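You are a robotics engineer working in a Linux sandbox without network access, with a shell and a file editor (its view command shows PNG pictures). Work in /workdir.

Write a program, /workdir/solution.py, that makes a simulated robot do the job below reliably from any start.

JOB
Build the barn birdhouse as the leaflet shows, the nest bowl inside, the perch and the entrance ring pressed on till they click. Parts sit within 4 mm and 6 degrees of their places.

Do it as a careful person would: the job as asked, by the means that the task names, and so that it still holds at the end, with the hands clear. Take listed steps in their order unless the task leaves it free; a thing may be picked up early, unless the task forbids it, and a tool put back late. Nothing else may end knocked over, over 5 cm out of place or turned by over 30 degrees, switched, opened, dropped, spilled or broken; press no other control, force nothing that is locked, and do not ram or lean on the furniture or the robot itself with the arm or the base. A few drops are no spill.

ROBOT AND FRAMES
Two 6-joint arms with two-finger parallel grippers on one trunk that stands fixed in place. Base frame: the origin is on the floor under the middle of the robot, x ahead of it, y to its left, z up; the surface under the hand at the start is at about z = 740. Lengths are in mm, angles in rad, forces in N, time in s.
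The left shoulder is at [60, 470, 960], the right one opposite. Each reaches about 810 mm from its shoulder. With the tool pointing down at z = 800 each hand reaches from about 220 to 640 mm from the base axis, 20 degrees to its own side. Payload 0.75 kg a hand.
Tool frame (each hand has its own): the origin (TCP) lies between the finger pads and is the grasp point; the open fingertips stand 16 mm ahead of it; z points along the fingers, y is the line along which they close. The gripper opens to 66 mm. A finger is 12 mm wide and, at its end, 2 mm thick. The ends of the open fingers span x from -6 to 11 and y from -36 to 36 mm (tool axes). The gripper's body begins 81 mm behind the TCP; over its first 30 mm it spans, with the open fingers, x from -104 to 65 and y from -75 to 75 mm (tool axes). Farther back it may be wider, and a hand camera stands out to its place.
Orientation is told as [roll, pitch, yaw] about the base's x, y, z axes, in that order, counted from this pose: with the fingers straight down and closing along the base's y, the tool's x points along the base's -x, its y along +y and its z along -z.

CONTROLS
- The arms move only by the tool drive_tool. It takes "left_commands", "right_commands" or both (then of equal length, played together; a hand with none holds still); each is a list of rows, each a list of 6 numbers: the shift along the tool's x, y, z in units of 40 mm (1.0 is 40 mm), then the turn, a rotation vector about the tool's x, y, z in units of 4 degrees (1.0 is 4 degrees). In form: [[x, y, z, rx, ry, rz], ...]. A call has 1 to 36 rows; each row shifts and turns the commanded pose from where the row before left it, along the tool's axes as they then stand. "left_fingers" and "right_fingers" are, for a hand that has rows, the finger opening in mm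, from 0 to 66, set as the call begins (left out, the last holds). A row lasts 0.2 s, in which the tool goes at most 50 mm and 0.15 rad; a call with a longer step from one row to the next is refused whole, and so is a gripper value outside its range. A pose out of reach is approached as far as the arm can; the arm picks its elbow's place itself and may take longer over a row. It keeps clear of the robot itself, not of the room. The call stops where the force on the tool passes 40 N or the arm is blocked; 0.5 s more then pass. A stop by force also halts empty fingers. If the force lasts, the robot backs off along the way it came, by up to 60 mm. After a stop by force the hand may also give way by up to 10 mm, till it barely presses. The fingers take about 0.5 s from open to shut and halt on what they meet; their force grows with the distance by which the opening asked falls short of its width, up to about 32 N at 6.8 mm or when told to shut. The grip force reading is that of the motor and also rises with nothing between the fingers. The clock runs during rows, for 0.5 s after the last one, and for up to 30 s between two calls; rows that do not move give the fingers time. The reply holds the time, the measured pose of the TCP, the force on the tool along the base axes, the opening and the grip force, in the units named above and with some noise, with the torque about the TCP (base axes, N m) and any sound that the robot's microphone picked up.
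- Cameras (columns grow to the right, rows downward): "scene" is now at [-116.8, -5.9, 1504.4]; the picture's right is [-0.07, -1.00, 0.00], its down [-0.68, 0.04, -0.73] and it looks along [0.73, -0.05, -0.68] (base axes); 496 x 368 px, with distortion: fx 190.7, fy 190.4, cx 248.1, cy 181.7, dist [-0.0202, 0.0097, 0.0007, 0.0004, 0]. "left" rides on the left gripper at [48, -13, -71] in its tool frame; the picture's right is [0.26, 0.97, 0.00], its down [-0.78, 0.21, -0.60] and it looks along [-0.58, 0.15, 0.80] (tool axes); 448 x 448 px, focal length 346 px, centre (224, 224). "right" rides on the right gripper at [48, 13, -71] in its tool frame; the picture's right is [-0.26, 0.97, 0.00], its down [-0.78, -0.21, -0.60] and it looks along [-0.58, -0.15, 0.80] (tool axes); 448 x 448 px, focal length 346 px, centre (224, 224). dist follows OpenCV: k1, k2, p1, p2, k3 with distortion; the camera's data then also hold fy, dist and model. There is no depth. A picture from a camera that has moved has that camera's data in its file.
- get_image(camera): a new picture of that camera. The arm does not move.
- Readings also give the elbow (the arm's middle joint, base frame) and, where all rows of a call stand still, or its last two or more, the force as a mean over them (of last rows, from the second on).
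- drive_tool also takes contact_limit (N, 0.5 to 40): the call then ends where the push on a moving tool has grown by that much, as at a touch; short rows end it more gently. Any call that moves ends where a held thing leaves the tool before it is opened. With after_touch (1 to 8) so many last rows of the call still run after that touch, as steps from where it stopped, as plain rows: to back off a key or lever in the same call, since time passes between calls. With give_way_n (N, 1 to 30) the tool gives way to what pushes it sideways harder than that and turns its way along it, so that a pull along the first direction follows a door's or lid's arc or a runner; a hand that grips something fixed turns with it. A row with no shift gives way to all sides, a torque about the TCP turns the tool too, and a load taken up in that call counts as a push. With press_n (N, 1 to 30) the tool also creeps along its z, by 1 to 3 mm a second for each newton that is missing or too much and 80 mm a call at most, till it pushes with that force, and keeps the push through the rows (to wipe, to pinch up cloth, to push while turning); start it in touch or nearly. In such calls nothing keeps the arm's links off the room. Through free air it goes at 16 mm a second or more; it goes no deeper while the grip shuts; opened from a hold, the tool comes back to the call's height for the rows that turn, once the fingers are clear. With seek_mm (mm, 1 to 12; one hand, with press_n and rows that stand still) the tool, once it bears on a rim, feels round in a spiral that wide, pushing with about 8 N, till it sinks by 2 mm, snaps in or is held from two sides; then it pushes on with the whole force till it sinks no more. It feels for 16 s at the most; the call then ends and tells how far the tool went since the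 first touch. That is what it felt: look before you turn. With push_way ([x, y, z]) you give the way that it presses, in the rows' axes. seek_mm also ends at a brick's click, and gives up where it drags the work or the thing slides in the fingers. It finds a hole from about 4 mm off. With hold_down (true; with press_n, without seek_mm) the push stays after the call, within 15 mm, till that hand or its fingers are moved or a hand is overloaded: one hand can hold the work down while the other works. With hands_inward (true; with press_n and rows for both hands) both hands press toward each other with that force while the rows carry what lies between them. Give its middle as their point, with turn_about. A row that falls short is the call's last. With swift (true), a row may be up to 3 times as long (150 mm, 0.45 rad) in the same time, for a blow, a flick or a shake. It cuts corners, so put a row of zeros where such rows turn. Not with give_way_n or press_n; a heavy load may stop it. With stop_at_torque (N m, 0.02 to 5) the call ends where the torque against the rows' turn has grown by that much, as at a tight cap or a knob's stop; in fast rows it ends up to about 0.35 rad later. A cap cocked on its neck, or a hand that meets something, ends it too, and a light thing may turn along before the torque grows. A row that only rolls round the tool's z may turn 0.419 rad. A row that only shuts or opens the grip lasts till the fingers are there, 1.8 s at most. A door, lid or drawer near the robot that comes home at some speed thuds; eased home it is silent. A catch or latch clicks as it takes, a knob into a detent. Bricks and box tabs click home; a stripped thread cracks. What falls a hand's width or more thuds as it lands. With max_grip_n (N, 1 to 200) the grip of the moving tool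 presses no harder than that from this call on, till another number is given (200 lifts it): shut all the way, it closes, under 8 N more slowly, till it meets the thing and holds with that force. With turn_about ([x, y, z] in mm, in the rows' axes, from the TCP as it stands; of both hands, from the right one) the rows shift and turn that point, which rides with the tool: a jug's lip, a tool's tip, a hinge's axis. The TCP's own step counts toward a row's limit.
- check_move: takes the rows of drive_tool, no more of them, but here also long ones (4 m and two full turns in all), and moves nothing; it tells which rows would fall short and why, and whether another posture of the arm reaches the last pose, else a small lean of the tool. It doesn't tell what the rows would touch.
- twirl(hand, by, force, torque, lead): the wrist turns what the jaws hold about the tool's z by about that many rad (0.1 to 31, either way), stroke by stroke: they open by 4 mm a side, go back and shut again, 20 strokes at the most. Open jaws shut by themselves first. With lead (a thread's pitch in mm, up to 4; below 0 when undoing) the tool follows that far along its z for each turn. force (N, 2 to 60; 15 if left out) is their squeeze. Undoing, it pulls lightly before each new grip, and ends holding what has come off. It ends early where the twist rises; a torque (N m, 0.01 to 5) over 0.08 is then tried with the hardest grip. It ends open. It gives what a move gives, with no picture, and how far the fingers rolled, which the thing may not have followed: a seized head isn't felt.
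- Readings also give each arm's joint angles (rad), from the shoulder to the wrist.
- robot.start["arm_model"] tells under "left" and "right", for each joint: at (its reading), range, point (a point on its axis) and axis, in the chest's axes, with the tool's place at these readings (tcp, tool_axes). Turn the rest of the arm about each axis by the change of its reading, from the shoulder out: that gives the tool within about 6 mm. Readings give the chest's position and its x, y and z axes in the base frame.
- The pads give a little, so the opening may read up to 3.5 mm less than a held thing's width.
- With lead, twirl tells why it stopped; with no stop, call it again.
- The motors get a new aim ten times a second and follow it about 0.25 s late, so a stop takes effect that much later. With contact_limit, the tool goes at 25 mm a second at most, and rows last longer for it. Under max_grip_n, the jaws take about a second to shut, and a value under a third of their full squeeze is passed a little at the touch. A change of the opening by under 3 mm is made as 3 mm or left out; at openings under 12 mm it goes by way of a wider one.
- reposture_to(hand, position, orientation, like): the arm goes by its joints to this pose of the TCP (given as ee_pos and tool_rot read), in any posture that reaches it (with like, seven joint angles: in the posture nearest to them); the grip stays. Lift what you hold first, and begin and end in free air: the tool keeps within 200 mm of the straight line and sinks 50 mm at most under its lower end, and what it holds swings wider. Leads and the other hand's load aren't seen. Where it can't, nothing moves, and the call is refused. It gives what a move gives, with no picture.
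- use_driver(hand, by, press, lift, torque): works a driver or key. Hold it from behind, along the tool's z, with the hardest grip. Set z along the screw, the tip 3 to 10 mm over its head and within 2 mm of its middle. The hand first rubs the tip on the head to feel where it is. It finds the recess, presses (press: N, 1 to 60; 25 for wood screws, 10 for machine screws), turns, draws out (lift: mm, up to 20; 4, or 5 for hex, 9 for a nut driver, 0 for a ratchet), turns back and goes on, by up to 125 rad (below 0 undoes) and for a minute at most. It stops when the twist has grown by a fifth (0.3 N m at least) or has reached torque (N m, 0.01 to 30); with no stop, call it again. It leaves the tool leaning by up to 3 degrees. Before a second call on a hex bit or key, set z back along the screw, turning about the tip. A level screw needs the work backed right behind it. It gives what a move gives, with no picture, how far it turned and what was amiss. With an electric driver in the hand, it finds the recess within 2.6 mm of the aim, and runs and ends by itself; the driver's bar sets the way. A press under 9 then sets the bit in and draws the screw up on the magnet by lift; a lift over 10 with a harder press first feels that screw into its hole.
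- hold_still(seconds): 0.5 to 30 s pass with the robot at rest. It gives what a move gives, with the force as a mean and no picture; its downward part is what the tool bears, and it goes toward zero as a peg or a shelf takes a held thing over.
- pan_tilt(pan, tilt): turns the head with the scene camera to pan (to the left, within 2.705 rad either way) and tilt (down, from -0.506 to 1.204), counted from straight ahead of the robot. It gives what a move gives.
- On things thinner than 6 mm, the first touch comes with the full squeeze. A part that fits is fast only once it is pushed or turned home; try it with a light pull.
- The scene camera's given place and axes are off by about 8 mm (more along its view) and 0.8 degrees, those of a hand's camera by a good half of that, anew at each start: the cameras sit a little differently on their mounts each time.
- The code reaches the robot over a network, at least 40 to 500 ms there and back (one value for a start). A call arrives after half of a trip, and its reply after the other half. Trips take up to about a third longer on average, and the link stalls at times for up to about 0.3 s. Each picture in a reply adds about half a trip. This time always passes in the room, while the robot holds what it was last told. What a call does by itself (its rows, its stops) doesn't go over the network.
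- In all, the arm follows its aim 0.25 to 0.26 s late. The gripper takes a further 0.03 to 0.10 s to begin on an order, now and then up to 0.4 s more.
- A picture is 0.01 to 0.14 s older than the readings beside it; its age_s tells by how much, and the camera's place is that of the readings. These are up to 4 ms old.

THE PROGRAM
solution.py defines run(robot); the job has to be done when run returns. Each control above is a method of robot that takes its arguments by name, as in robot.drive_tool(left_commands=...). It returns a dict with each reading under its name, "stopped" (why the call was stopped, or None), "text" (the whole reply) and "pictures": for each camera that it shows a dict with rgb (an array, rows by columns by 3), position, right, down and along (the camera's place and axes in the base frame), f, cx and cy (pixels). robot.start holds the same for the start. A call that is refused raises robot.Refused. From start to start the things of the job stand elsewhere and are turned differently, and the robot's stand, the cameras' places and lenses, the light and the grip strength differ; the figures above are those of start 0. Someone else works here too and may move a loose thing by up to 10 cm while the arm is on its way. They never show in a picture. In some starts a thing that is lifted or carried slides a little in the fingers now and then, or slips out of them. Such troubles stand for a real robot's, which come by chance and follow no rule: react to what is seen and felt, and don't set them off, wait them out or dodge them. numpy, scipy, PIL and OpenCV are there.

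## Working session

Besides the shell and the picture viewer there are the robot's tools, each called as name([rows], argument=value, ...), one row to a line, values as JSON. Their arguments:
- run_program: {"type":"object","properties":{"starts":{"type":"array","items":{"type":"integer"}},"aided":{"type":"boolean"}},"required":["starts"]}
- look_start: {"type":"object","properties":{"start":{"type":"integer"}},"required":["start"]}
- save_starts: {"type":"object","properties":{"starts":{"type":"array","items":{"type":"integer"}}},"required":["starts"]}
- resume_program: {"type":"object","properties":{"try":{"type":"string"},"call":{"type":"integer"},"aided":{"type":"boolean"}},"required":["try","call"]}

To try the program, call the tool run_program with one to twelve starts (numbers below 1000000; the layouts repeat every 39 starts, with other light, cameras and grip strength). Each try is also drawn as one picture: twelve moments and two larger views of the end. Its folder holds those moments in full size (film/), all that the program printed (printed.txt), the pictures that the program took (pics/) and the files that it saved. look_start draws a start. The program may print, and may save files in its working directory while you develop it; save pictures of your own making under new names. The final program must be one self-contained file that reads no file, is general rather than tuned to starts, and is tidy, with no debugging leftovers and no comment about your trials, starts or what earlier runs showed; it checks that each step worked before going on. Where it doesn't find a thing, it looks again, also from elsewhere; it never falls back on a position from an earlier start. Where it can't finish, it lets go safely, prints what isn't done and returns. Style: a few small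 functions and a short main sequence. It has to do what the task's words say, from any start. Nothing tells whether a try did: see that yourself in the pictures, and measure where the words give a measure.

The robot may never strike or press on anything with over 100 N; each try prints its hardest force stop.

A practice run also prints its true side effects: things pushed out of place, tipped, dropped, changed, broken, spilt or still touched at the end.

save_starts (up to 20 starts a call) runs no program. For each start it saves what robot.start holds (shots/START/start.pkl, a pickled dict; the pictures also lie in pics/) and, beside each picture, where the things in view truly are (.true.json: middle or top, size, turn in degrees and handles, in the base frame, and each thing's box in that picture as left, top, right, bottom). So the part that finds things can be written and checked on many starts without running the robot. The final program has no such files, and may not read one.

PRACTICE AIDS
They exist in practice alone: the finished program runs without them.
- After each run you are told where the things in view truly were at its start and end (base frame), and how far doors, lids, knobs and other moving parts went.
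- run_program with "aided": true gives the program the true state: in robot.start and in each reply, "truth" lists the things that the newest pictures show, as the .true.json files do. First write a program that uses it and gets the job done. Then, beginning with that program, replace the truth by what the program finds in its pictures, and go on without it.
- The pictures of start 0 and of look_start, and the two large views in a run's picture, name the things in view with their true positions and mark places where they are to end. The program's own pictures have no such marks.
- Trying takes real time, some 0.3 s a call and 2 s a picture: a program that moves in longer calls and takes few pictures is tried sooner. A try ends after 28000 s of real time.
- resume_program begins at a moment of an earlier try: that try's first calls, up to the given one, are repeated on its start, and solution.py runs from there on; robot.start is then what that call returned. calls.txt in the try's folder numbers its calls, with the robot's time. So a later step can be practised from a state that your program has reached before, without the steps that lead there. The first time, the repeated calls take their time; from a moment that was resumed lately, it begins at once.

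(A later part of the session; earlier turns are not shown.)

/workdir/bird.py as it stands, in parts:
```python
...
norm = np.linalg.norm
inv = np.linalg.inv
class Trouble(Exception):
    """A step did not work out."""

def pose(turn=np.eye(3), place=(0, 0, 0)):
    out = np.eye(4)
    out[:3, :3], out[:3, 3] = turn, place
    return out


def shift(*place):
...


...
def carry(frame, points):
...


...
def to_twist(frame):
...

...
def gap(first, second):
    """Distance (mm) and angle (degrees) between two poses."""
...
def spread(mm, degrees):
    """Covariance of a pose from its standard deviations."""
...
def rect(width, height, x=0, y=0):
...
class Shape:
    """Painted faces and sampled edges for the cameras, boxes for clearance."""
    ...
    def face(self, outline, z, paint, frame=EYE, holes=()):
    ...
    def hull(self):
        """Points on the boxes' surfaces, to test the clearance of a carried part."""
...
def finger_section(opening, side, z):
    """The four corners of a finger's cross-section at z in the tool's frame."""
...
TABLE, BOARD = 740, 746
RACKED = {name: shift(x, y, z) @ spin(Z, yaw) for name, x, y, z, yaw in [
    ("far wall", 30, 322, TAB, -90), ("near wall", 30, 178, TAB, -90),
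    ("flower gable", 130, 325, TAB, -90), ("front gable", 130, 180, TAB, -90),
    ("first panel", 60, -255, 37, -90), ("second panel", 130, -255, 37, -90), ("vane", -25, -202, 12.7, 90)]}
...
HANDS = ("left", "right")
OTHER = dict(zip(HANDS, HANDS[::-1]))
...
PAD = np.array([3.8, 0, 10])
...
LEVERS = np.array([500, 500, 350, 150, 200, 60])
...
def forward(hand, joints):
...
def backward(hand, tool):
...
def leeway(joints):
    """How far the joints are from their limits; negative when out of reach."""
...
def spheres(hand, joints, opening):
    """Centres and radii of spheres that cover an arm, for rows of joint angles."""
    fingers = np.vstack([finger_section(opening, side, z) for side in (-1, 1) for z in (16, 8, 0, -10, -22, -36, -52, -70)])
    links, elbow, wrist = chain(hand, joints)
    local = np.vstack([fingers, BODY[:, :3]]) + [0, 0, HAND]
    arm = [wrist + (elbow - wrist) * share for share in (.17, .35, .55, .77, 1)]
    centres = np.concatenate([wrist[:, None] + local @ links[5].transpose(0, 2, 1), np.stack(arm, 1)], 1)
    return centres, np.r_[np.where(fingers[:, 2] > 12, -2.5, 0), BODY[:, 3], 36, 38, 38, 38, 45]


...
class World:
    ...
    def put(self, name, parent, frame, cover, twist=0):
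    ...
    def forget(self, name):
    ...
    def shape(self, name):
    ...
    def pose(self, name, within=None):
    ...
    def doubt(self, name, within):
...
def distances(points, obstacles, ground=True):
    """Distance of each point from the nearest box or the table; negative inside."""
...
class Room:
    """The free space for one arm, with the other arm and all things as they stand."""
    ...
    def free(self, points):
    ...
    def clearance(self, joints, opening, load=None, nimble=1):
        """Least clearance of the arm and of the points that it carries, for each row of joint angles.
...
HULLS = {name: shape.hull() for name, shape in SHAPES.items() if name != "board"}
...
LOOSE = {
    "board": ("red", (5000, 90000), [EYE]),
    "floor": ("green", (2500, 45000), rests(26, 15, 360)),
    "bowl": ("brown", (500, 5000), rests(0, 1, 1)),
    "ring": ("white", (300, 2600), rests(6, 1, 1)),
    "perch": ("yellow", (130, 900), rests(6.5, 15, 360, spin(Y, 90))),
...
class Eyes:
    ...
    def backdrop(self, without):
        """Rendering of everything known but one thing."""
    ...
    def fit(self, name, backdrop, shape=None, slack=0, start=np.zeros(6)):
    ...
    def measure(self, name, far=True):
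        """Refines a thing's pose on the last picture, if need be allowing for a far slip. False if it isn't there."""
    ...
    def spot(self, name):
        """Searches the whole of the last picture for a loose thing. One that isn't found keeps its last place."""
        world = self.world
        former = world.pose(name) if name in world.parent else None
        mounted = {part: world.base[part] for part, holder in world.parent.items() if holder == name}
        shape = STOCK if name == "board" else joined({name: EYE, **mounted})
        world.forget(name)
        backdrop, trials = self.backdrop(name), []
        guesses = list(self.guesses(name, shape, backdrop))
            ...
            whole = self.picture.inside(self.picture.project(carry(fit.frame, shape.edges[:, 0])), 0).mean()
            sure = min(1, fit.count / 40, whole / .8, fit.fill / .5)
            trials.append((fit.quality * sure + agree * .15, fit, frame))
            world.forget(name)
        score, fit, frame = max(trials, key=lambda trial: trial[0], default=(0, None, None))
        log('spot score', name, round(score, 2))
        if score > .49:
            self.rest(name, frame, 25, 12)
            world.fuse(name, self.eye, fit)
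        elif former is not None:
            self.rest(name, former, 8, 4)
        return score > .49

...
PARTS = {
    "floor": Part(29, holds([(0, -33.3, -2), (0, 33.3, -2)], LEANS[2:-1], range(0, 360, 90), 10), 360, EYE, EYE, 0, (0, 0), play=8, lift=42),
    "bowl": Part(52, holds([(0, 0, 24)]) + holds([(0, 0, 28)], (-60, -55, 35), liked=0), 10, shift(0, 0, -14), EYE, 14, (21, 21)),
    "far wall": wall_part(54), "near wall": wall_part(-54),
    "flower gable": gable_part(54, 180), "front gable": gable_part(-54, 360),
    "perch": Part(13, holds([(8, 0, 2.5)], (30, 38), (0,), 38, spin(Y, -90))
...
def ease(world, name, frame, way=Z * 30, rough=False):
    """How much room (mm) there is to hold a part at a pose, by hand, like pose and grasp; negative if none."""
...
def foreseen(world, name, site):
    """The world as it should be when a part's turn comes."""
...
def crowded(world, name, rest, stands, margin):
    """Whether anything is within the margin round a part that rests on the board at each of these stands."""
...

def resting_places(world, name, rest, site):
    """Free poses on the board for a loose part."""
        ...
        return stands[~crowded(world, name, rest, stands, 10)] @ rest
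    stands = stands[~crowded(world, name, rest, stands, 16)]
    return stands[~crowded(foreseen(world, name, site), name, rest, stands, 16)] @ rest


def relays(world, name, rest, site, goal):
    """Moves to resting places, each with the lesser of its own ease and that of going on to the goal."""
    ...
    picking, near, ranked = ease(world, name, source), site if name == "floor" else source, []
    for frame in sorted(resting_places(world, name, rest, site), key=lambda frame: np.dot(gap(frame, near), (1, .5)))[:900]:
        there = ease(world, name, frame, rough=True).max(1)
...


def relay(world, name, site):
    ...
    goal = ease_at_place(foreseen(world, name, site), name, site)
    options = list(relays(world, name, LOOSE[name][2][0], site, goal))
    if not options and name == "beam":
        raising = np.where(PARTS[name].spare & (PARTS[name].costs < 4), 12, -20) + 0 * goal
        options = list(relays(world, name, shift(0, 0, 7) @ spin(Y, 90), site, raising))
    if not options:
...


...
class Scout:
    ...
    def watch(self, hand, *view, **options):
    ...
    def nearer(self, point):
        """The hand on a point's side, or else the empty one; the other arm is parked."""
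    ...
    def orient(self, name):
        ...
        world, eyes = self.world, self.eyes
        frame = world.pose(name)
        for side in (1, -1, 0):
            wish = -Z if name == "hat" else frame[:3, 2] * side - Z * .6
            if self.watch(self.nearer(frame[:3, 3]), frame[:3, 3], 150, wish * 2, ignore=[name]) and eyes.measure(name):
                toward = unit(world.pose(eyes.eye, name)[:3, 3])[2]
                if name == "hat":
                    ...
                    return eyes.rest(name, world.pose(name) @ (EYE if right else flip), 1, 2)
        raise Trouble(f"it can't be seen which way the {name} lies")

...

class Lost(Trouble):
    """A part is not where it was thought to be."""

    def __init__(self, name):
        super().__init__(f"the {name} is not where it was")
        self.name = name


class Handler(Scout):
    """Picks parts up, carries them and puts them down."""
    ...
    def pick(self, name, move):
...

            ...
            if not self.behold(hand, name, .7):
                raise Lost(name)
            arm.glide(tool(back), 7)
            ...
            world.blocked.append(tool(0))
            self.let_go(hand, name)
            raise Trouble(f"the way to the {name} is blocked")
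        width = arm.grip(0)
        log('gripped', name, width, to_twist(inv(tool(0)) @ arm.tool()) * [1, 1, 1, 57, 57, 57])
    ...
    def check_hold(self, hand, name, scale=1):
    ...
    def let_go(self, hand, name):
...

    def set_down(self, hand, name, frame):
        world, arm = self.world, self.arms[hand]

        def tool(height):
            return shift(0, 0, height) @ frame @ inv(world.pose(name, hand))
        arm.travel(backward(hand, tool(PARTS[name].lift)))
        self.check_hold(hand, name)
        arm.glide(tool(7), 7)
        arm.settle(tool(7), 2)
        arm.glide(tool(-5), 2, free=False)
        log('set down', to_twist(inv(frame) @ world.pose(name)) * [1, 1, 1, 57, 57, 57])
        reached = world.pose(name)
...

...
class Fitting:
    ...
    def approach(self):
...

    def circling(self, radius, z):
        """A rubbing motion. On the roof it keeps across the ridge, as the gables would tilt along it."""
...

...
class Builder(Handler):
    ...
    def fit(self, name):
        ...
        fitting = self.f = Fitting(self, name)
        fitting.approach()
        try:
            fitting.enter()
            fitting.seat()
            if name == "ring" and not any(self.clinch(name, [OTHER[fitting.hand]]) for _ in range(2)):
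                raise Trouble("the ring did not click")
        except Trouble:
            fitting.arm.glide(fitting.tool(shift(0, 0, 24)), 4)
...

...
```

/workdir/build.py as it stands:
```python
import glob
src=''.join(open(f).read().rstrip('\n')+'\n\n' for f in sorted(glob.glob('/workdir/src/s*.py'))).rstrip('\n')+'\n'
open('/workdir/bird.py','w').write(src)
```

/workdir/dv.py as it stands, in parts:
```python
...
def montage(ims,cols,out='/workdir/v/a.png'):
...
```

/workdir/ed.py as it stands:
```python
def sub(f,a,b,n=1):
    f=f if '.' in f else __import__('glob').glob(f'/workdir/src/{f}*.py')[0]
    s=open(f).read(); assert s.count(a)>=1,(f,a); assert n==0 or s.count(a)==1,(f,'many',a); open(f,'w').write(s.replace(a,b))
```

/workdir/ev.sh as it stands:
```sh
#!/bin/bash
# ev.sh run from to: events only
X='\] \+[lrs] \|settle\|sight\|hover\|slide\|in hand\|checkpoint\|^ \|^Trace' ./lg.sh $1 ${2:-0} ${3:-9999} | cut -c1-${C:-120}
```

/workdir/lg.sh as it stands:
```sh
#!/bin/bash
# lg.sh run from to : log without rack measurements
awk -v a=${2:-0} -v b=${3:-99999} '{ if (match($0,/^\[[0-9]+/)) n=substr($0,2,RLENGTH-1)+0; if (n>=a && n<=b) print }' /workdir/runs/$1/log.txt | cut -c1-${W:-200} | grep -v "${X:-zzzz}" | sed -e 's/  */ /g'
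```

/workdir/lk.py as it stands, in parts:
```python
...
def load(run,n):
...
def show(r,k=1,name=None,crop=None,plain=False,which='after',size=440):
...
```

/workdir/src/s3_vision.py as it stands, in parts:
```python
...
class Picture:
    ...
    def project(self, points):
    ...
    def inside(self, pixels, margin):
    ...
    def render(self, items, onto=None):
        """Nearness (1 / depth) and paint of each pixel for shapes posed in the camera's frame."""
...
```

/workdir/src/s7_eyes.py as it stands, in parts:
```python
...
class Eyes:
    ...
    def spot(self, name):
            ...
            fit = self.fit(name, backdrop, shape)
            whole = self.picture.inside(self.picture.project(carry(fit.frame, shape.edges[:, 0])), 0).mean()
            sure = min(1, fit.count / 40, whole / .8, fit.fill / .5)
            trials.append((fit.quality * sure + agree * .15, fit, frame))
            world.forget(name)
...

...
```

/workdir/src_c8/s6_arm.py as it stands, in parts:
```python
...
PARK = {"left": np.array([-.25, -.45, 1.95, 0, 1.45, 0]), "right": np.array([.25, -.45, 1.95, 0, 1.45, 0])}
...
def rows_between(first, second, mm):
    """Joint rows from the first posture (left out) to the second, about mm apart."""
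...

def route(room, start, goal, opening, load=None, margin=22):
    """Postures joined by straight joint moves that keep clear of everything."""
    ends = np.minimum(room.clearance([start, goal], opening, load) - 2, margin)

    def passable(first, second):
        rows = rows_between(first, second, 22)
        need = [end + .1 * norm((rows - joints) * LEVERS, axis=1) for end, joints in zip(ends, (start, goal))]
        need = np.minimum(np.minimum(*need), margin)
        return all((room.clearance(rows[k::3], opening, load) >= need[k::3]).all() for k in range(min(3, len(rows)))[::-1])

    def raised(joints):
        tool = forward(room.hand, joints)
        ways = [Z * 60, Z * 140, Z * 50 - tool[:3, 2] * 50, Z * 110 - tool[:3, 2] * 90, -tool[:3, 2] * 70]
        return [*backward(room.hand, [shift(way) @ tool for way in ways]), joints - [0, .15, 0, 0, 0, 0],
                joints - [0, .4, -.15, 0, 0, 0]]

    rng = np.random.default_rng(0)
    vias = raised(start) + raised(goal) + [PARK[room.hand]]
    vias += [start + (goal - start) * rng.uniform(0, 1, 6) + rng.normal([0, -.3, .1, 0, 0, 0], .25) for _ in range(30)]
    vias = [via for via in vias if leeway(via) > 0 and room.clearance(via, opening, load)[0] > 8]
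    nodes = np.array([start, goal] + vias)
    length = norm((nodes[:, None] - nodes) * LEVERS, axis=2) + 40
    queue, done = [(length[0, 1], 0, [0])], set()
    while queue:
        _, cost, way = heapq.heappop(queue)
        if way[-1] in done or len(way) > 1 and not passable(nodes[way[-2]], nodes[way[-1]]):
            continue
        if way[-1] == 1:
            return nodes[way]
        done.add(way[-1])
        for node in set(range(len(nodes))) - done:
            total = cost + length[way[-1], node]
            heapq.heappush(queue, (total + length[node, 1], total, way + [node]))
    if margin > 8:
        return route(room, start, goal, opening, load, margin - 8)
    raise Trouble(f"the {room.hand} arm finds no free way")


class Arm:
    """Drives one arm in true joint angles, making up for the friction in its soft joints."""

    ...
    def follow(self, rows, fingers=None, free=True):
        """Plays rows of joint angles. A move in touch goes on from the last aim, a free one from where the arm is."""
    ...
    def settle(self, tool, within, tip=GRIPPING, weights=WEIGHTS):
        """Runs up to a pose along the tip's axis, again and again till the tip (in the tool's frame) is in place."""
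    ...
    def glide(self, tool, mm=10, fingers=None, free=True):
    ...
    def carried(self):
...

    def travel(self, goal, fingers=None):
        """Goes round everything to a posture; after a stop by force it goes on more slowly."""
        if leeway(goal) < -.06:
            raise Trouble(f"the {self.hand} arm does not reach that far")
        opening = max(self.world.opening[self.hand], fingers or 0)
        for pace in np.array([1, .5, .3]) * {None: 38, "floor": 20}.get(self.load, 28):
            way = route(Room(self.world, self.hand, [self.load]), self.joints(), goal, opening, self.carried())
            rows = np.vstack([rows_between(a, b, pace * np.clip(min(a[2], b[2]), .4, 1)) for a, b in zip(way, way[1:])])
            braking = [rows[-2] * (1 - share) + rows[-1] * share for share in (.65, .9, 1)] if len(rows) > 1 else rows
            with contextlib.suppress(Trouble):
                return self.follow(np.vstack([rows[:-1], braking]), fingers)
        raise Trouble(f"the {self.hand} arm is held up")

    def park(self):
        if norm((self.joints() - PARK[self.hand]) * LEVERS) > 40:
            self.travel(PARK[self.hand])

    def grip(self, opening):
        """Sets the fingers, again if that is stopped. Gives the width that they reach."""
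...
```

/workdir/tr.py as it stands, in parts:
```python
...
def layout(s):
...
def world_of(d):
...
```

```bash
cd /workdir && grep -a "spot beam" runs/030_start103/log.txt runs/029_start53/log.txt | head -4; cat > t15.py <<'EOF'
from lk import *
import bird,re
bird.log=lambda *a: print(*a)
ims=[]
for run in ('030_start103','029_start53'):
    n=[re.match(r'\[(\d+)',l)[1] for l in open(f'runs/{run}/log.txt',errors='ignore') if 'spot beam' in l][0]
    r=load(run,n); e=r['eyes']; w=e.world; w.blocked=[]; w.forget('beam'); e.spot('beam'); r['fits']=[]; print(w.pose('beam')[:3,3]); ims.append(show(r))
montage(ims,2)
EOF
python t15.py
```

```text
runs/030_start103/log.txt:[37 132s]     l spot beam: [571. 224. 750.] yaw 9 (2.3s)
runs/029_start53/log.txt:[18 68s]     l spot beam: [ 710. -175.  749.] yaw 60 (1.8s)
spot score beam 0.92
[566.2  258.01 749.69]
spot score beam 0.56
[ 745.79 -184.63  749.64]
```

View /workdir/v/a.png

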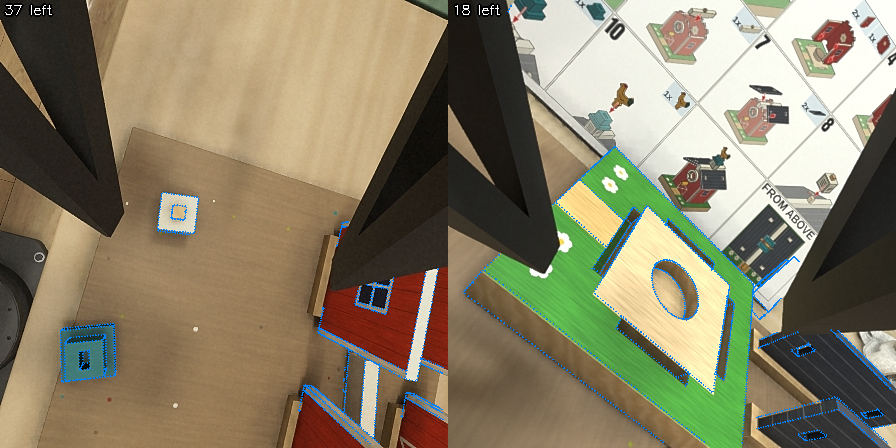

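```bash
cd /workdir && cat sl.py; python sl.py 030 | cut -c1-420; python sl.py 029 | cut -c1-300
```

```text
"""in-hand jumps"""
import sys,re,glob
for d in sorted(sum([glob.glob(f'/workdir/runs/{r}_start*') for r in sys.argv[1:]],[])):
    held=None; o=[]; n=0
    for l in open(d+'/log.txt',errors='ignore'):
        m=re.match(r'\[(\d+) \d+s\] gripped (.*?) \d',l)
        if m: held=m[2]; k=0; n+=1
        if held and re.search(r'\] (set down|slide|TROUBLE|hover)',l): held=None
        m=held and re.match(rf'\[(\d+) \d+s\] +(\w) {held}: (ok|NO) q(\S+) f(\S+) n(\d+) s\S+ d(\S+)/(\S+)',l)
        if m and (float(m[7])>5.5 or float(m[8])>5) and m[3]=='ok': o.append(f'{held}@{m[1]} {m[7]}/{m[8]}')
    print(d[-11:],n,'; '.join(o))
30_start103 9 
30_start108 7 
30_start111 11 first panel@525 6.0/1.7; first panel@528 34.5/5.6
030_start78 15 flower gable@201 5.6/1.6; cupola@525 3.2/5.7
030_start80 15 
030_start83 19 ring@122 0.4/6.4
030_start84 15 first panel@449 6.0/0.9
030_start86 10 
030_start88 10 flower gable@189 6.3/2.5
030_start92 9 
030_start98 16 
030_start99 19 beam@455 2.4/5.5; beam@458 2.7/6.1
029_start39 9 
029_start40 9 
029_start42 9 far wall@137 7.7/3.4
029_start44 12 
029_start48 10 
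029_start51 9 floor@136 6.3/3.6; far wall@178 8.6/3.8; flower gable@261 7.0/0.8
029_start53 1 
029_start57 10 
029_start59 3 
029_start67 11 
029_start71 9 
029_start75 11 
```

```bash
cd /workdir && ./ev.sh 030_start111 513 560 | cut -c1-170 | head -40; grep -a -E "first panel:" runs/030_start111/log.txt | awk -F'[][ ]' '$2>513 && $2<545' | head -20
```

```text
[513 1218s] off beam 1.1 0.3
[513 1218s] plan first panel right 1.9 z [-0.87 0. -0.5 ]
[523 1244s] gripped first panel 7.3 [0.46 1.22 1.17 0.13 0.15 0.07]
[516 1231s]     r first panel: ok q0.44 f0.74 n137 s1.7 d0.8/0.8
[518 1233s]     r first panel: ok q0.47 f0.68 n143 s2.0 d0.7/0.4
[525 1246s]     r first panel: ok q0.61 f0.68 n197 s2.0 d6.0/1.7
[528 1258s]     l first panel: ok q0.60 f0.89 n357 s5.4 d34.5/5.6 x2
[529 1258s]     r first panel: ok q0.75 f0.51 n279 s0.8 d0.2/0.0
[534 1270s]     l first panel: ok q0.53 f0.90 n200 s0.5 d0.4/0.2
[535 1270s]     r first panel: ok q0.69 f0.54 n277 s1.4 d0.3/0.2
[540 1280s]     l first panel: ok q0.49 f0.90 n200 s0.5 d0.3/0.4
[541 1280s]     r first panel: ok q0.74 f0.53 n277 s2.0 d0.4/0.4
[543 1285s]     l first panel: ok q0.54 f0.89 n200 s0.7 d0.5/0.3
[544 1285s]     r first panel: ok q0.69 f0.52 n277 s1.2 d0.2/0.1
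```

```bash
cd /workdir && python - <<'EOF'
from lk import *
for n in (518,525,528,529):
    r=load('030_start111',n); w=r['after']; print(n, w.parent['first panel'], to_twist(w.pose('right','first panel')@shift(PAD))*[1,1,1,57,57,57], carry(w.pose('right','first panel'),PAD), w.pose('right','first panel')[:3,2])
EOF
python lk.py 030_start111 518 525 528 529 c=4; sed -n '/^52[3-9] /p' runs/030_start111/moves.txt | cut -c1-170
```

```text
518 board [  84.01   -1.29   22.63    0.44 -119.77    0.45] [84.01 -1.29 22.63] [-0.86 -0.01 -0.51]
525 right [  68.07    0.63   18.04   -0.33 -117.73    0.7 ] [68.07  0.63 18.04] [-0.88 -0.01 -0.47]
528 right [  47.22   -0.06   41.34    3.04 -114.83   -3.94] [47.22 -0.06 41.34] [-0.9   0.03 -0.43]
529 right [  47.28   -0.25   41.27    3.04 -114.81   -3.99] [47.28 -0.25 41.27] [-0.9   0.03 -0.43]
523 1243.5 drive_tool right 4 [ 520.  -306.4  805.4] F [-5.  0.  1.] w 7.3 q [-0.031, 1.0, 1.436, 1.26, 1.206, 0.779]
524 1246.1 drive_tool right 8 [ 516.8 -305.4  831.8] F [ 9. -0. -6.] w 7.3 q [-0.03, 0.934, 1.458, 1.242, 1.228, 0.836]
526 1252.3 drive_tool right 20 [407.  -72.1 933.3] F [ 5.  5. -7.] w 7.3 q [0.71, 0.562, 1.934, 2.561, 0.764, -0.699]
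527 1258.0 drive_tool left 23 [ 429.4   76.3 1018.2] F [-6.  5. -0.] w 65.8 q [-0.605, 0.525, 1.259, -0.749, 0.99, -2.197]
```

View /workdir/v/a.png

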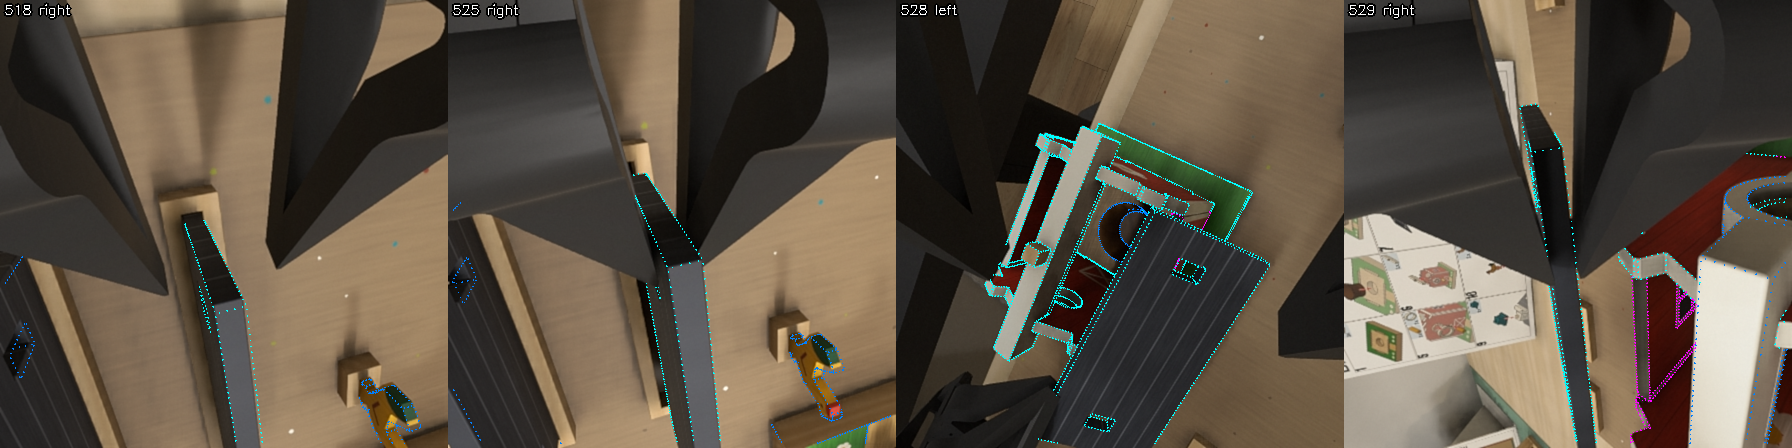

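```bash
cd /workdir && cat > e2.py <<'EOF'
from ed import sub
# spot
sub('s7','''            sure = min(1, fit.count / 40, whole / .8, fit.fill / .5)
''','''            vague = np.diag(inv(inv(world.doubt(name, self.eye)) + (fit.matrix if fit.quality else 0)))[:3].max() ** .5
            sure = min(1, fit.count / 40, whole / .8, fit.fill / .5, 2.5 / vague if self.eye != "scene eye" else 1)
''')
sub('s7','''        log('spot score', name, round(score, 2))
        if score > .49:
''','''        log('spot score', name, round(score, 2))
        found = score > (.62 if LOOSE[name][0] == "white" else .5)
        if found:
''')
sub('s7','return score > .49','return found')
# orient
sub('s9','''        frame = world.pose(name)
        for side in (1, -1, 0):
            wish = -Z if name == "hat" else frame[:3, 2] * side - Z * .6
            if self.watch(self.nearer(frame[:3, 3]), frame[:3, 3], 150, wish * 2, ignore=[name]) and eyes.measure(name):
''','''        for side in (1, -1, 0, 1):
            point, wish = world.pose(name)[:3, 3], -Z if name == "hat" else world.pose(name)[:3, 2] * side - Z * .6
            if self.watch(self.nearer(point), point, 150, wish * 2, ignore=[name]) and (eyes.measure(name) or eyes.spot(name)):
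''')
sub('s9','''        raise Trouble(f"it can't be seen which way the {name} lies")''','''        raise Lost(name)''')
lost='''class Lost(Trouble):
    """A part is not where it was thought to be."""

    def __init__(self, name):
        super().__init__(f"the {name} is not where it was")
        self.name = name


'''
sub('sa',lost,'')
sub('s1','def pose(turn',lost+'def pose(turn')
# denser fingers
sub('s4','''    fingers = np.vstack([finger_section(opening, side, z) for side in (-1, 1) for z in (16, 8, 0, -10, -22, -36, -52, -70)])
''','''    cuts = np.array([finger_section(opening, side, z) for z in (16, 8, 0, -10, -22, -36, -52, -70) for side in (-1, 1)])
    fingers = np.vstack([*cuts, *(cuts[6:, ::2] + cuts[6:, 1::2]) / 2])
''')
a=open('src/s6_arm.py').read()
i=a.index('def route('); j=a.index('class Arm:')
a=a[:i]+'''def route(room, start, goal, opening, load=None, margin=22):
    """Postures joined by straight joint moves that keep clear of everything, the wider the better."""
    ends = np.minimum(room.clearance([start, goal], opening, load) - 2, margin)

    def toll(first, second):
        rows, total = rows_between(first, second, 18), 0
        need = [end + .1 * norm((rows - joints) * LEVERS, axis=1) for end, joints in zip(ends, (start, goal))]
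        need = np.minimum(np.minimum(*need), margin)
        for k in range(min(3, len(rows)))[::-1]:
            clear = room.clearance(rows[k::3], opening, load)
            if (clear < need[k::3]).any():
                return np.inf
            total += (np.maximum(22 - clear, 0) ** 2).sum() * .2
        return total

    def raised(joints):
        tool = forward(room.hand, joints)
        ways = [Z * 60, Z * 140, Z * 50 - tool[:3, 2] * 50, Z * 110 - tool[:3, 2] * 90, -tool[:3, 2] * 70]
        ways += [Z * 25 + way * 35 for way in (X, -X, Y, -Y)] * bool(room.clearance(joints, opening, load) < 12)
        return [*backward(room.hand, [shift(way) @ tool for way in ways]), joints - [0, .15, 0, 0, 0, 0],
                joints - [0, .4, -.15, 0, 0, 0]]

    rng = np.random.default_rng(0)
    vias = raised(start) + raised(goal) + [PARK[room.hand]]
    vias += [start + (goal - start) * rng.uniform(0, 1, 6) + rng.normal([0, -.3, .1, 0, 0, 0], .25) for _ in range(30)]
    vias = [via for via in vias if leeway(via) > 0 and room.clearance(via, opening, load)[0] > 8]
    nodes = np.array([start, goal] + vias)
    length = norm((nodes[:, None] - nodes) * LEVERS, axis=2) + 40
    queue, done = [(0, 0, [0], True)], set()
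    while queue:
        bound, cost, way, checked = heapq.heappop(queue)
        if way[-1] in done or bound == np.inf:
            continue
        if not checked:
            extra = toll(*nodes[way[-2:]])
            heapq.heappush(queue, (bound + extra, cost + extra, way, True))
        elif way[-1] == 1:
            return nodes[way]
        else:
            done.add(way[-1])
            for node, total in enumerate(cost + length[way[-1]]):
                heapq.heappush(queue, (total + length[node, 1] - 40, total, way + [node], False))
    if margin > 8:
        return route(room, start, goal, opening, load, margin - 8)
    raise Trouble(f"the {room.hand} arm finds no free way")


'''+a[j:]
i=a.index('    def travel('); j=a.index('    def park(')
a=a[:i]+'''    def travel(self, goal, fingers=None):
        """Goes round everything to a posture, slowly where it passes close and after a stop by force."""
        if leeway(goal) < -.06:
            raise Trouble(f"the {self.hand} arm does not reach that far")
        bulk = max(self.world.opening[self.hand], fingers or 0), self.carried()
        for pace in np.array([1, .5, .3]) * {None: 19, "floor": 10}.get(self.load, 14):
            room = Room(self.world, self.hand, [self.load])
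            way = route(room, self.joints(), goal, *bulk)
            rows = np.vstack([rows_between(a, b, pace * np.clip(min(a[2], b[2]), .4, 1)) for a, b in zip(way, way[1:])])
            rows = rows[(room.clearance(rows, *bulk) < 22) | (np.arange(len(rows))[::-1] % 2 == 0)]
            braking = [rows[-2] * (1 - share) + rows[-1] * share for share in (.65, .9, 1)] if len(rows) > 1 else rows
            with contextlib.suppress(Trouble):
                return self.follow(np.vstack([rows[:-1], braking]), fingers)
        raise Trouble(f"the {self.hand} arm is held up")

'''+a[j:]
open('src/s6_arm.py','w').write(a)
# relay margins
sub('s8','''def resting_places(world, name, rest, site):''','''def resting_places(world, name, rest, site, margin):''')
sub('s8','''    stands = stands[~crowded(world, name, rest, stands, 16)]
    return stands[~crowded(foreseen(world, name, site), name, rest, stands, 16)] @ rest''','''    stands = stands[~crowded(world, name, rest, stands, margin)]
    return stands[~crowded(foreseen(world, name, site), name, rest, stands, margin)] @ rest''')
sub('s8','''def relays(world, name, rest, site, goal):''','''def relays(world, name, rest, site, goal, margin):''')
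sub('s8','''    for frame in sorted(resting_places(world, name, rest, site), key=lambda frame: np.dot(gap(frame, near), (1, .5)))[:900]:''',
'''    places = resting_places(world, name, rest, site, margin)
    for frame in sorted(places, key=lambda frame: np.dot(gap(frame, near), (1, .5)))[:900]:''')
sub('s8','''    options = list(relays(world, name, LOOSE[name][2][0], site, goal))
''','''    for margin in (40, 16):
        options = list(relays(world, name, LOOSE[name][2][0], site, goal, margin))
        if options and max(options)[0] > 2.5 or name == "floor":
            break
''')
sub('s8','''site, raising))''','''site, raising, 16))''')
# regrip
sub('sa','''    def set_down(self, hand, name, frame):
        world, arm = self.world, self.arms[hand]

        def tool(height):
            return shift(0, 0, height) @ frame @ inv(world.pose(name, hand))
        arm.travel(backward(hand, tool(PARTS[name].lift)))
        self.check_hold(hand, name)
        arm.glide(tool(7), 7)
        arm.settle(tool(7), 2)
        arm.glide(tool(-5), 2, free=False)
''','''    def lower(self, hand, name, frame, look=True):
        """Stands the held part at a pose."""
        arm, above = self.arms[hand], 7 + 12 * (name in RACKED)

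        def tool(height):
            return shift(0, 0, height) @ frame @ inv(self.world.pose(name, hand))
        arm.travel(backward(hand, tool(PARTS[name].lift)))
        if look:
            self.check_hold(hand, name)
        arm.glide(tool(above), 7)
        arm.settle(tool(above), 2)
        arm.glide(tool(-5), 2, free=False)

    def regrip(self, hand, name):
        """Stands a part that has slid in the fingers where it came from, and takes hold of it anew."""
        world, arm = self.world, self.arms[hand]
        if name in LOOSE:
            return self.set_down(hand, name, world.pose("board") @ self.source)
        self.lower(hand, name, world.pose("board") @ self.source)
        self.check_hold(hand, name, 2)
        tool = world.pose(name) @ self.move.grasp
        arm.grip(PARTS[name].width + 8)
        arm.glide(tool, 3)
        arm.settle(tool, 1.5)
        arm.grip(0)
        world.put(name, hand, inv(self.move.grasp), spread(1.5, 1.5))
        arm.glide(shift(Z * PARTS[name].lift) @ arm.tool(), 5, free=False)
        self.check_hold(hand, name, 2)

    def set_down(self, hand, name, frame):
        world = self.world
        self.lower(hand, name, frame)
''')
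sub('sa','''                    return
                self.let_go(hand, name)
''','''                    return
                if world.opening[hand] > 3:
                    self.lower(hand, name, world.pose("board") @ self.source, look=False)
                self.let_go(hand, name)
''')
sub('sa','''    def circling(self, radius, z):''','''    def hampered(self):
        """Whether the part has slid so far in the fingers that the hand can't bring it home."""
        slid = norm(carry(inv(self.builder.move.grasp) @ self.world.pose(self.hand, self.name), PAD) - PAD)
        joints = backward(self.hand, self.tool(shift(0, 0, -self.part.depth)))
        clear = Room(self.world, self.hand, [self.name]).clearance(joints, self.part.width)[0]
        log('hampered?', round(slid, 1), round(clear, 1), round(leeway(joints), 2))
        return slid > 16 or slid > 4 and (clear < -1 or leeway(joints) < -.05)

    def circling(self, radius, z):''')
sub('sa','''        fitting.approach()
        try:
''','''        fitting.approach()
        if fitting.hampered():
            fitting.arm.glide(fitting.tool(shift(0, 0, 24)), 4)
            self.arms[OTHER[fitting.hand]].park()
            return self.regrip(fitting.hand, name)
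        try:
''')
EOF
python e2.py && python build.py && python t15.py; cat plan39.py | head -60
```

```text
spot score beam 0.92
[566.2  258.01 749.69]
spot score beam 0.56
from tr import *
def desc(m):
    G=m.grasp; return f"{m.ease:.0f}{m.hand[0]}"
def st(F): return f"({F[0,3]:.0f},{F[1,3]:.0f},{np.degrees(np.arctan2(F[1,0],F[0,0])):.0f})"
for s in map(int,sys.argv[1:]):
  t0=time.time(); d=layout(s); w=world_of(d); b=d['board']; site=shift(b[0,3]-98,12,772); o=[]
  try:
    for n in SMALL:
        if n not in d: continue
        fut=foreseen(w,n,site); near=distances(carry(d[n],HULLS[n]),(inv(np.array([site@shift(0,-10,0)])),np.array([[80,90,100.]])),False).min()
        if near<12 or near<60 and mounting(fut,n,site).ease<2:
            m,F=relay(w,n,site); w.put(n,None,F,0); o.append(f"[{n} {near:.0f} {desc(m)} {st(F)}]")
    for n in PARTS:
        if n not in d: w.put(n,None,site@PARTS[n].place,0); continue
        for k in range(4):
            m=mounting(w,n,site)
            if m.ease>1: break
            if n in RACKED: break
            m,F=relay(w,n,site); w.put(n,None,F,0); o.append(f"[{n} {desc(m)} {st(F)}]")
        if m.ease<5: o.append(f"{n[:5]} {desc(m)}"+('!!!' if m.ease<=1 else ''))
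        w.put(n,None,site@PARTS[n].place,0)
  except Trouble as e: o.append('!!!'+str(e))
  print(s,' '.join(o),f'{time.time()-t0:.0f}s',flush=True)Traceback (most recent call last):
  File "/workdir/t15.py", line 7, in <module>
    r=load(run,n); e=r['eyes']; w=e.world; w.blocked=[]; w.forget('beam'); e.spot('beam'); r['fits']=[]; print(w.pose('beam')[:3,3]); ims.append(show(r))
                                                                                                               ~~~~~~^^^^^^^^
  File "/workdir/bird.py", line 700, in pose
    return inv(self.locate(within)[0]) @ self.locate(name)[0]
                                         ~~~~~~~~~~~^^^^^^
  File "/workdir/bird.py", line 694, in locate
    frame, slope = self.locate(self.parent[name])
                               ~~~~~~~~~~~^^^^^^
KeyError: 'beam'
```

```bash
cd /workdir && cat > t15.py <<'EOF'
from lk import *
import bird,re,tr
bird.log=lambda *a: print(*a)
r=load('030_start103',37); e=r['eyes']; w=e.world; w.blocked=[]; w.forget('beam'); e.spot('beam'); r['fits']=[]; print(w.pose('beam')[:3,3], tr.layout(103)['beam'][:3,3],np.sqrt(np.diag(w.doubt('beam',e.eye))))
f=e.fit('beam',e.backdrop('beam')); print(np.diag(f.matrix),f.count,f.quality)
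montage([show(r,crop=(298,298,448,448)),show(r,crop=(298,298,448,448),plain=True)],2)
EOF
python t15.py; grep -a "beam" runs/030_start103/log.txt | head -8 | cut -c1-120
```

```text
spot score beam 0.92
[566.2  258.01 749.69] [583.  167.  749.5] [0.58 0.54 0.78 0.01 0.01 0.01]
[   259.23      6.3     143.74 304596.25 128494.36 545269.04] 97 0.7491925975363136
[37 132s]     l spot beam: [571. 224. 750.] yaw 9 (2.3s)
[39 137s]     l beam: NO q0.00 f0.00 n0 s0.0 d0.0/0.0
```

View /workdir/v/a.png

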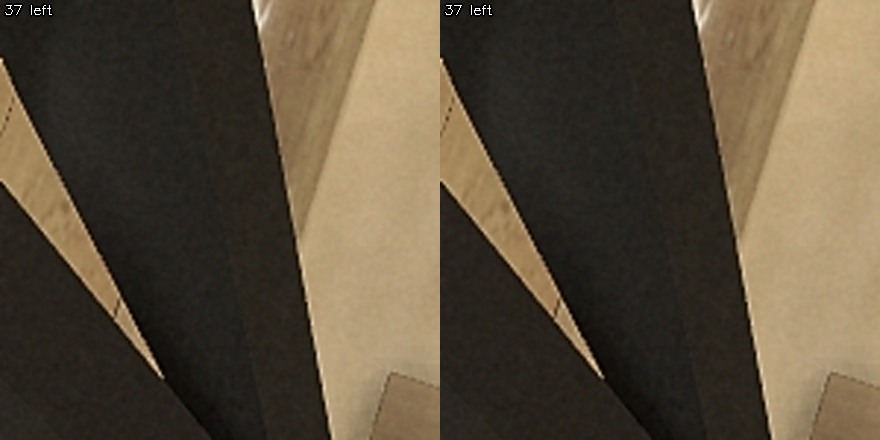

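```bash
cd /workdir && python - <<'EOF'
from ed import sub
a=open('src/s7_eyes.py').read()
i=a.index('            whole = self.picture.inside'); j=a.index('            trials.append((fit.quality * sure')
a=a[:i]+'''            alone = self.picture.render([(shape, fit.frame)])[0]
            whole = self.picture.inside(self.picture.project(carry(fit.frame, shape.edges[:, 0])), 0).mean()
            whole *= (alone > backdrop[0]).sum() / ((alone > 0).sum() + 1)
            sure = min(1, fit.count / 40, whole / .8, fit.fill / .5)
'''+a[j:]
open('src/s7_eyes.py','w').write(a)
EOF
python build.py; python t14.py 0 > v/o0.txt & python t14.py 1 > v/o1.txt; wait; cat v/o0.txt v/o1.txt | tr ' ' '\n' | awk '/^[0-9]/{s=$0;next} {v=substr($0,4,4)+0; if(v<.66||/!|\(e/) printf "%s:%s ",s,$0}'
```

```text
39:per0.65 42:fls0.62 53:bel0.51!NO@18(old618) 71:bol0.63 103:bel0.46!NO@37(old59) 111:fls0.82(e15)(old14) 111:hal0.49!NO@35 80:fls0.80(e16)(old16) 84:fls0.91(e22)(old23) 88:bor0.85(e54)(old54) 98:fls0.56 98:bel1.07(e44)(old44) 40:bel0.41!NO@14(old375) 44:per0.58 51:fls0.56 51:per0.61 57:rir0.46!NO@27 67:fls0.78(e21)(old25) 75:fls0.78(e15)(old17) 75:bol0.44!NO@12 108:fls0.82(e20)(old23) 108:per0.40!NO@32 86:per0.61 99:pel0.65(e14)(old14) 
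```

```bash
cd /workdir && cat > t16.py <<'EOF'
from lk import *
import bird,tr,time
bird.log=lambda *a: None
b=pickle.load(open('runs/030_start92/ck_0425.pkl','rb')); w=b.world
for h in HANDS: w.read[h]=PARK[h]
F=w.pose('beam'); print(F.round(2), tr.layout(92)['beam'].round(2), w.pose('board')[:3,3])
e=ease(w,'beam',F); P=PARTS['beam']
print(e.max(),[(HANDS[h],l,g,round(e[h,l,g],1),P.spare[g],round(P.costs[g],1)) for h,l,g in np.argwhere(e>-3)])
print(ease(w,'beam',F,rough=True).max())
for s in (14,21):
    d=tr.layout(s); w2=tr.world_of(d); e=ease(w2,'beam',d['beam']); print(s,d['beam'][:3].round(2),[(HANDS[h],l,g,round(e[h,l,g],1),P.spare[g]) for h,l,g in np.argwhere(e>0)])
EOF
python t16.py; grep -a -E "beam" runs/030_start92/log.txt | tail -8 | cut -c1-150
```

```text
[[ -0.01  -0.08  -1.   304.96]
 [ -0.01  -1.     0.08 291.83]
 [ -1.     0.02   0.01 744.83]
 [  0.     0.     0.     1.  ]] [[ -0.    -0.07  -1.   312.46]
 [  0.    -1.     0.07 288.92]
 [ -1.     0.     0.   747.  ]
 [  0.     0.     0.     1.  ]] [494.04  35.68 743.16]
0.9932277654567416 [('left', np.int64(0), np.int64(4), np.float64(-1.4), np.False_, np.float64(1.3)), ('left', np.int64(0), np.int64(45), np.float64(-2.8), np.False_, np.float64(3.5)), ('left', np.int64(1), np.int64(4), np.float64(-2.6), np.False_, np.float64(1.3)), ('left', np.int64(1), np.int64(45), np.float64(-1.7), np.False_, np.float64(3.5)), ('left', np.int64(1), np.int64(52), np.float64(-2.8), np.True_, np.float64(3.7)), ('left', np.int64(1), np.int64(53), np.float64(-1.9), np.True_, np.float64(4.5)), ('left', np.int64(1), np.int64(54), np.float64(1.0), np.True_, np.float64(5.3))]
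6.767220961243675
14 [[ -0.    -0.07  -1.   312.46]
 [  0.    -1.     0.07 288.92]
 [ -1.     0.     0.   747.  ]] [('left', np.int64(1), np.int64(53), np.float64(1.2), np.True_), ('left', np.int64(1), np.int64(54), np.float64(3.1), np.True_)]
21 [[ -0.     0.05  -1.   312.48]
 [ -0.    -1.    -0.05 140.81]
 [ -1.     0.     0.   747.  ]] [('left', np.int64(1), np.int64(53), np.float64(1.4), np.True_), ('left', np.int64(1), np.int64(54), np.float64(11.3), np.True_)]
[425 963s] TROUBLE the beam is out of reach
[425 963s] plan beam left -4.8 z [ 0.  0. -1.]
[425 963s] TROUBLE the beam is out of reach
[425 963s] plan beam left -4.8 z [ 0.  0. -1.]
[425 963s] TROUBLE the beam is out of reach
[425 963s] plan beam left -4.8 z [ 0.  0. -1.]
[425 963s] TROUBLE the beam is out of reach
bird.Trouble: the beam is out of reach
```

```bash
cd /workdir && grep -n "ground\|TABLE\|BOARD" src/*.py | cut -c1-190
```

```text
src/s2_shapes.py:221:TABLE, BOARD = 740, 746
src/s5_world.py:99:    def obstacles(self, ignore=(), ground=True):
src/s5_world.py:106:                          for box in SHAPES[name].boxes[name == "board" and not ground:]]
src/s5_world.py:110:def distances(points, obstacles, ground=True):
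src/s5_world.py:114:    out = flat[:, 2] - TABLE * ground
src/s7_eyes.py:89:    def ground(self, pixel, z):
src/s7_eyes.py:104:            place = self.ground(np.argwhere(blob).mean(0)[::-1], BOARD + 15)
src/s7_eyes.py:120:            frame = shift(self.ground(middle, BOARD + 15) - self.ground(centre, BOARD + 15)) @ frame
src/s7_eyes.py:127:        sink, tilt, ground = .4, .3, "board" if name == "floor" else None
src/s7_eyes.py:131:            frame = shift(0, 0, BOARD - drop - carry(frame, HULLS[name])[:, 2].min()) @ frame
src/s7_eyes.py:132:            sink, tilt, ground = (2.5, 8, None) if drop == 2 else (.7, .7, None if drop else "board")
src/s7_eyes.py:135:        self.world.put(name, ground, inv(self.world.pose(ground)) @ frame, cover)
src/s7_eyes.py:141:                middle = shift(place[:2] - (name == "board") * np.array([80, 250]), BOARD)
src/s8_plan.py:159:    return distances(points, world.obstacles([name], ground=False), ground=False).min(1) < 8
src/sa_build.py:379:        return shift(carry(board, (-98, 12 - board[1, 3], 0))[:2], BOARD + 26)
src/sa_build.py:513:            self.sweep([name], [np.r_[point[:2], BOARD + 15] for point in last])
```

```bash
cd /workdir && cat > e3.py <<'EOF'
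from ed import sub
sub('s2','TABLE, BOARD = 740, 746','BOARD = 746')
sub('s2','''    """The project board with its racks, and the leaflet behind it."""
    shape = Shape([(-170, -400, -6), (170, 400, 0)]).face(rect(340, 800), 0, "board")''','''    """The project board with its racks, the table under it and the leaflet behind it."""
    shape = Shape([(-999, -999, -99), (999, 999, -6)], [(-170, -400, -6), (170, 400, 0)])
    shape.face(rect(340, 800), 0, "board")''')
sub('s5','''with or without the board's top."""''','''with or without the table and the board's top."""''')
sub('s5','''boxes[name == "board" and not ground:]]''','''boxes[2 * (name == "board" and not ground):]]''')
sub('s5','''def distances(points, obstacles, ground=True):
    """Distance of each point from the nearest box or the table; negative inside."""''','''def distances(points, obstacles):
    """Distance of each point from the nearest box; negative inside."""''')
sub('s5','out = flat[:, 2] - TABLE * ground','out = np.inf')
sub('s8','ground=False), ground=False).min(1)','ground=False)).min(1)')
sub('sa','plot, False).min()','plot).min()')
sub('s7','''            beyond = (np.abs(carry(inv(self.world.pose("board")) @ frame, HULLS[name])[:, :2]) - [170, 400]).max(1)
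''','''            hull = carry(inv(self.world.pose("board")) @ frame, HULLS[name])
            beyond = (np.abs(hull[:, :2]) - [170, 400]).max(1)
''')
sub('s7','''shift(0, 0, BOARD - drop - carry(frame, HULLS[name])[:, 2].min()) @ frame''','''shift(0, 0, -drop - hull[:, 2].min()) @ frame''')
sub('sa','''        return shift(carry(board, (-98, 12 - board[1, 3], 0))[:2], BOARD + 26)''','''        return shift(carry(board, (-98, 12 - board[1, 3], 26)))''')
EOF
python e3.py; python build.py; sed -i 's/\[\[80,90,100.\]\])),False)/[[80,90,100.]])))/' plan39.py; python t16.py 2>&1 | sed -n 8,9p | cut -c1-100; (python plan39.py $(seq 0 2 38) > v/o0.txt & python plan39.py $(seq 1 2 38) > v/o1.txt; wait); sort -n v/o0.txt v/o1.txt | cut -c1-230
```

```text
0.9932277654567416 [('left', np.int64(0), np.int64(4), np.float64(-1.4), np.False_, np.float64(1.3))
6.767220961243675
0 [hat -11 12l (310,155,180)] first 3r secon 4r 14s
1 [perch 10r (459,-476,-149)] beam 4l first 3r secon 4r 32s
2 front 2l first 3r secon 4r 7s
3 [beam -4 12l (420,155,60)] floor 3r bowl 4r front 2l first 3r secon 4r 5s
4 flowe -17r!!! front -17l!!! !!!the beam is out of reach 10s
5 [bowl 3 11r (383,-226,-19)] [hat -30 11r (464,-275,-119)] [floor 2l (419,25,-89)] [perch 9r (446,-350,91)] first 3r secon 2r 37s
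6 [hat -38 11r (402,-277,0)] first 3r secon 4r 7s
7 [hat -37 10l (380,280,-60)] bowl 3r front 2l [perch 10r (500,-370,-150)] first 3r secon 4r 16s
8 [hat -19 12l (382,298,-30)] floor 3r front 0l!!! perch 4r first 3r secon 3r 8s
9 [beam -38 10l (440,155,60)] [hat -20 11r (540,-220,-60)] front -8l!!! first 3r secon 1r 8s
10 front 2l first 3r secon 4r 3s
11 bowl 4r flowe 4l first 3r secon 4r 3s
12 [bowl -65 11r (377,-196,170)] [hat -33 11r (457,-321,150)] [floor 9r (417,4,-90)] front 4l first 3r secon 4r 9s
13 [beam -48 6r (370,-495,90)] [hat -13 12l (310,155,180)] [perch 10r (450,-420,-0)] first 3r secon 4r 24s
14 [floor 3r (420,55,-90)] flowe 4l [beam 3l (380,255,180)] [beam 6l (380,230,180)] first 3r secon 4r 32s
15 [beam -39 7r (420,-395,120)] front -4l!!! [perch 8r (500,-445,-120)] first 3r secon 2r 21s
16 bowl 2l first 3r secon 4r 5s
17 [hat -49 11l (310,155,-90)] first 3r secon 4r 11s
18 [beam -8 6r (368,-455,60)] [perch 7r (408,-405,-120)] first 3r secon 4r 36s
19 [beam -27 3r (310,230,0)] floor 4r [perch 10r (450,-420,-150)] ring 4r first 3r secon 4r 25s
20 floor 3l flowe 4l first 3r secon 4r 7s
21 [beam 3 11l (420,155,120)] [bowl -52 10r (380,-170,-130)] [hat -26 9r (380,-270,-30)] front -8l!!! [perch 11r (500,-495,-120)] [beam 8l (420,155,-60)] first 3r secon 1r 36s
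22 [beam -42 8l (380,230,0)] front -4l!!! first 3r secon 2r 9s
23 [floor 3l (420,5,-90)] flowe 4l first 3r secon 4r 15s
24 [bowl -21 9l (350,330,-90)] first 3r secon 4r 10s
25 front 2l first 3r secon 4r 3s
26 perch 2r first 3r secon 4r 12s
27 [ring -28 11r (440,-320,120)] floor 3r front 2l first 3r secon 4r 7s
28 [hat -48 11l (332,175,-31)] [perch 10r (341,-450,59)] first 3r secon 4r 56s
29 [beam -38 10l (440,155,60)] floor 4r front -8l!!! first 3r secon 1r 11s
30 [beam -38 11l (390,155,60)] first 3r secon 4r 9s
31 [hat -67 11l (440,230,120)] front 2l first 3r secon 4r 10s
32 [beam -12 12l (480,148,-119)] flowe -17r!!! front -17l!!! first 3r secon -17l!!! vane 4r 7s
33 [bowl -7 9r (550,-70,40)] first 3r secon 4r 6s
34 [beam -34 12r (310,-320,180)] [perch 11r (430,-470,-150)] first 3r secon 4r 30s
35 front 2l first 3r secon 4r 10s
36 [beam -30 10r (360,-425,-0)] [hat -37 10r (420,-275,-90)] flowe -5l!!! front -17l!!! perch 5r first 3r secon -10r!!! vane 4r 14s
37 [beam -11 11l (390,155,60)] [hat -45 8r (390,-395,-120)] first 3r secon 4r 12s
38 [hat -14 11l (420,155,90)] front -4l!!! first 3r secon 2r 8s
```

```bash
cd /workdir && cat >> t16.py <<'EOF'
print('----')
for g in (52,53,54):
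  T=F@P.alike[1]@P.grasps[g]; room=Room(w,'left',['beam'],PARK['right'])
  for t in (T,T@shift(0,0,-45),shift(0,0,30)@T):
    q=backward('left',t); c,r=spheres('left',q[None],P.opening); d=(room.free(c)-r)[0]; k=d.argmin(); print(g,t[:3,2].round(2),q.round(2),leeway(q).round(2),d[k].round(1),r[k],c[0,k].round(0))
print({n:w.pose(n)[:3,3].round(0) for n in ('hat','cupola','floor')})
EOF
python t16.py | sed -n '/----/,$p'
```

```text
----
52 [ 0.56 -0.06 -0.83] [-1.03  0.55  2.49  2.07  0.54 -3.  ] -0.05 -7.0 19.0 [182. 288. 794.]
52 [ 0.56 -0.06 -0.83] [-1.15  0.33  2.55  1.68  0.51 -2.68] -0.05 -28.7 19.0 [159. 319. 830.]
52 [ 0.56 -0.06 -0.83] [-1.03  0.38  2.5   1.82  0.49 -2.72] -0.0 -7.0 19.0 [182. 288. 824.]
53 [ 0.36 -0.04 -0.93] [-0.87  0.46  2.4   1.58  0.25 -2.35] 0.0 4.9 -2.5 [271. 315. 740.]
53 [ 0.36 -0.04 -0.93] [-0.93  0.25  2.44  0.97  0.32 -1.76] 0.06 -2.3 19.0 [178. 289. 854.]
53 [ 0.36 -0.04 -0.93] [-0.87  0.33  2.4   1.09  0.28 -1.84] 0.03 5.6 19.0 [194. 288. 843.]
54 [ 0.16 -0.03 -0.99] [-0.75  0.46  2.29  0.35  0.26 -1.  ] 0.01 5.6 -2.5 [270. 315. 741.]
54 [ 0.16 -0.03 -0.99] [-0.77  0.28  2.3   0.22  0.43 -0.88] 0.18 26.2 19.0 [202. 288. 871.]
54 [ 0.16 -0.03 -0.99] [-0.75  0.35  2.29  0.24  0.38 -0.89] 0.13 24.1 19.0 [210. 287. 857.]Traceback (most recent call last):
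  File "/workdir/t16.py", line 17, in <module>
    print({n:w.pose(n)[:3,3].round(0) for n in ('hat','cupola','floor')})
             ~~~~~~^^^
  File "/workdir/bird.py", line 701, in pose
    return inv(self.locate(within)[0]) @ self.locate(name)[0]
                                         ~~~~~~~~~~~^^^^^^
  File "/workdir/bird.py", line 695, in locate
    frame, slope = self.locate(self.parent[name])
                               ~~~~~~~~~~~^^^^^^
KeyError: 'hat'
```

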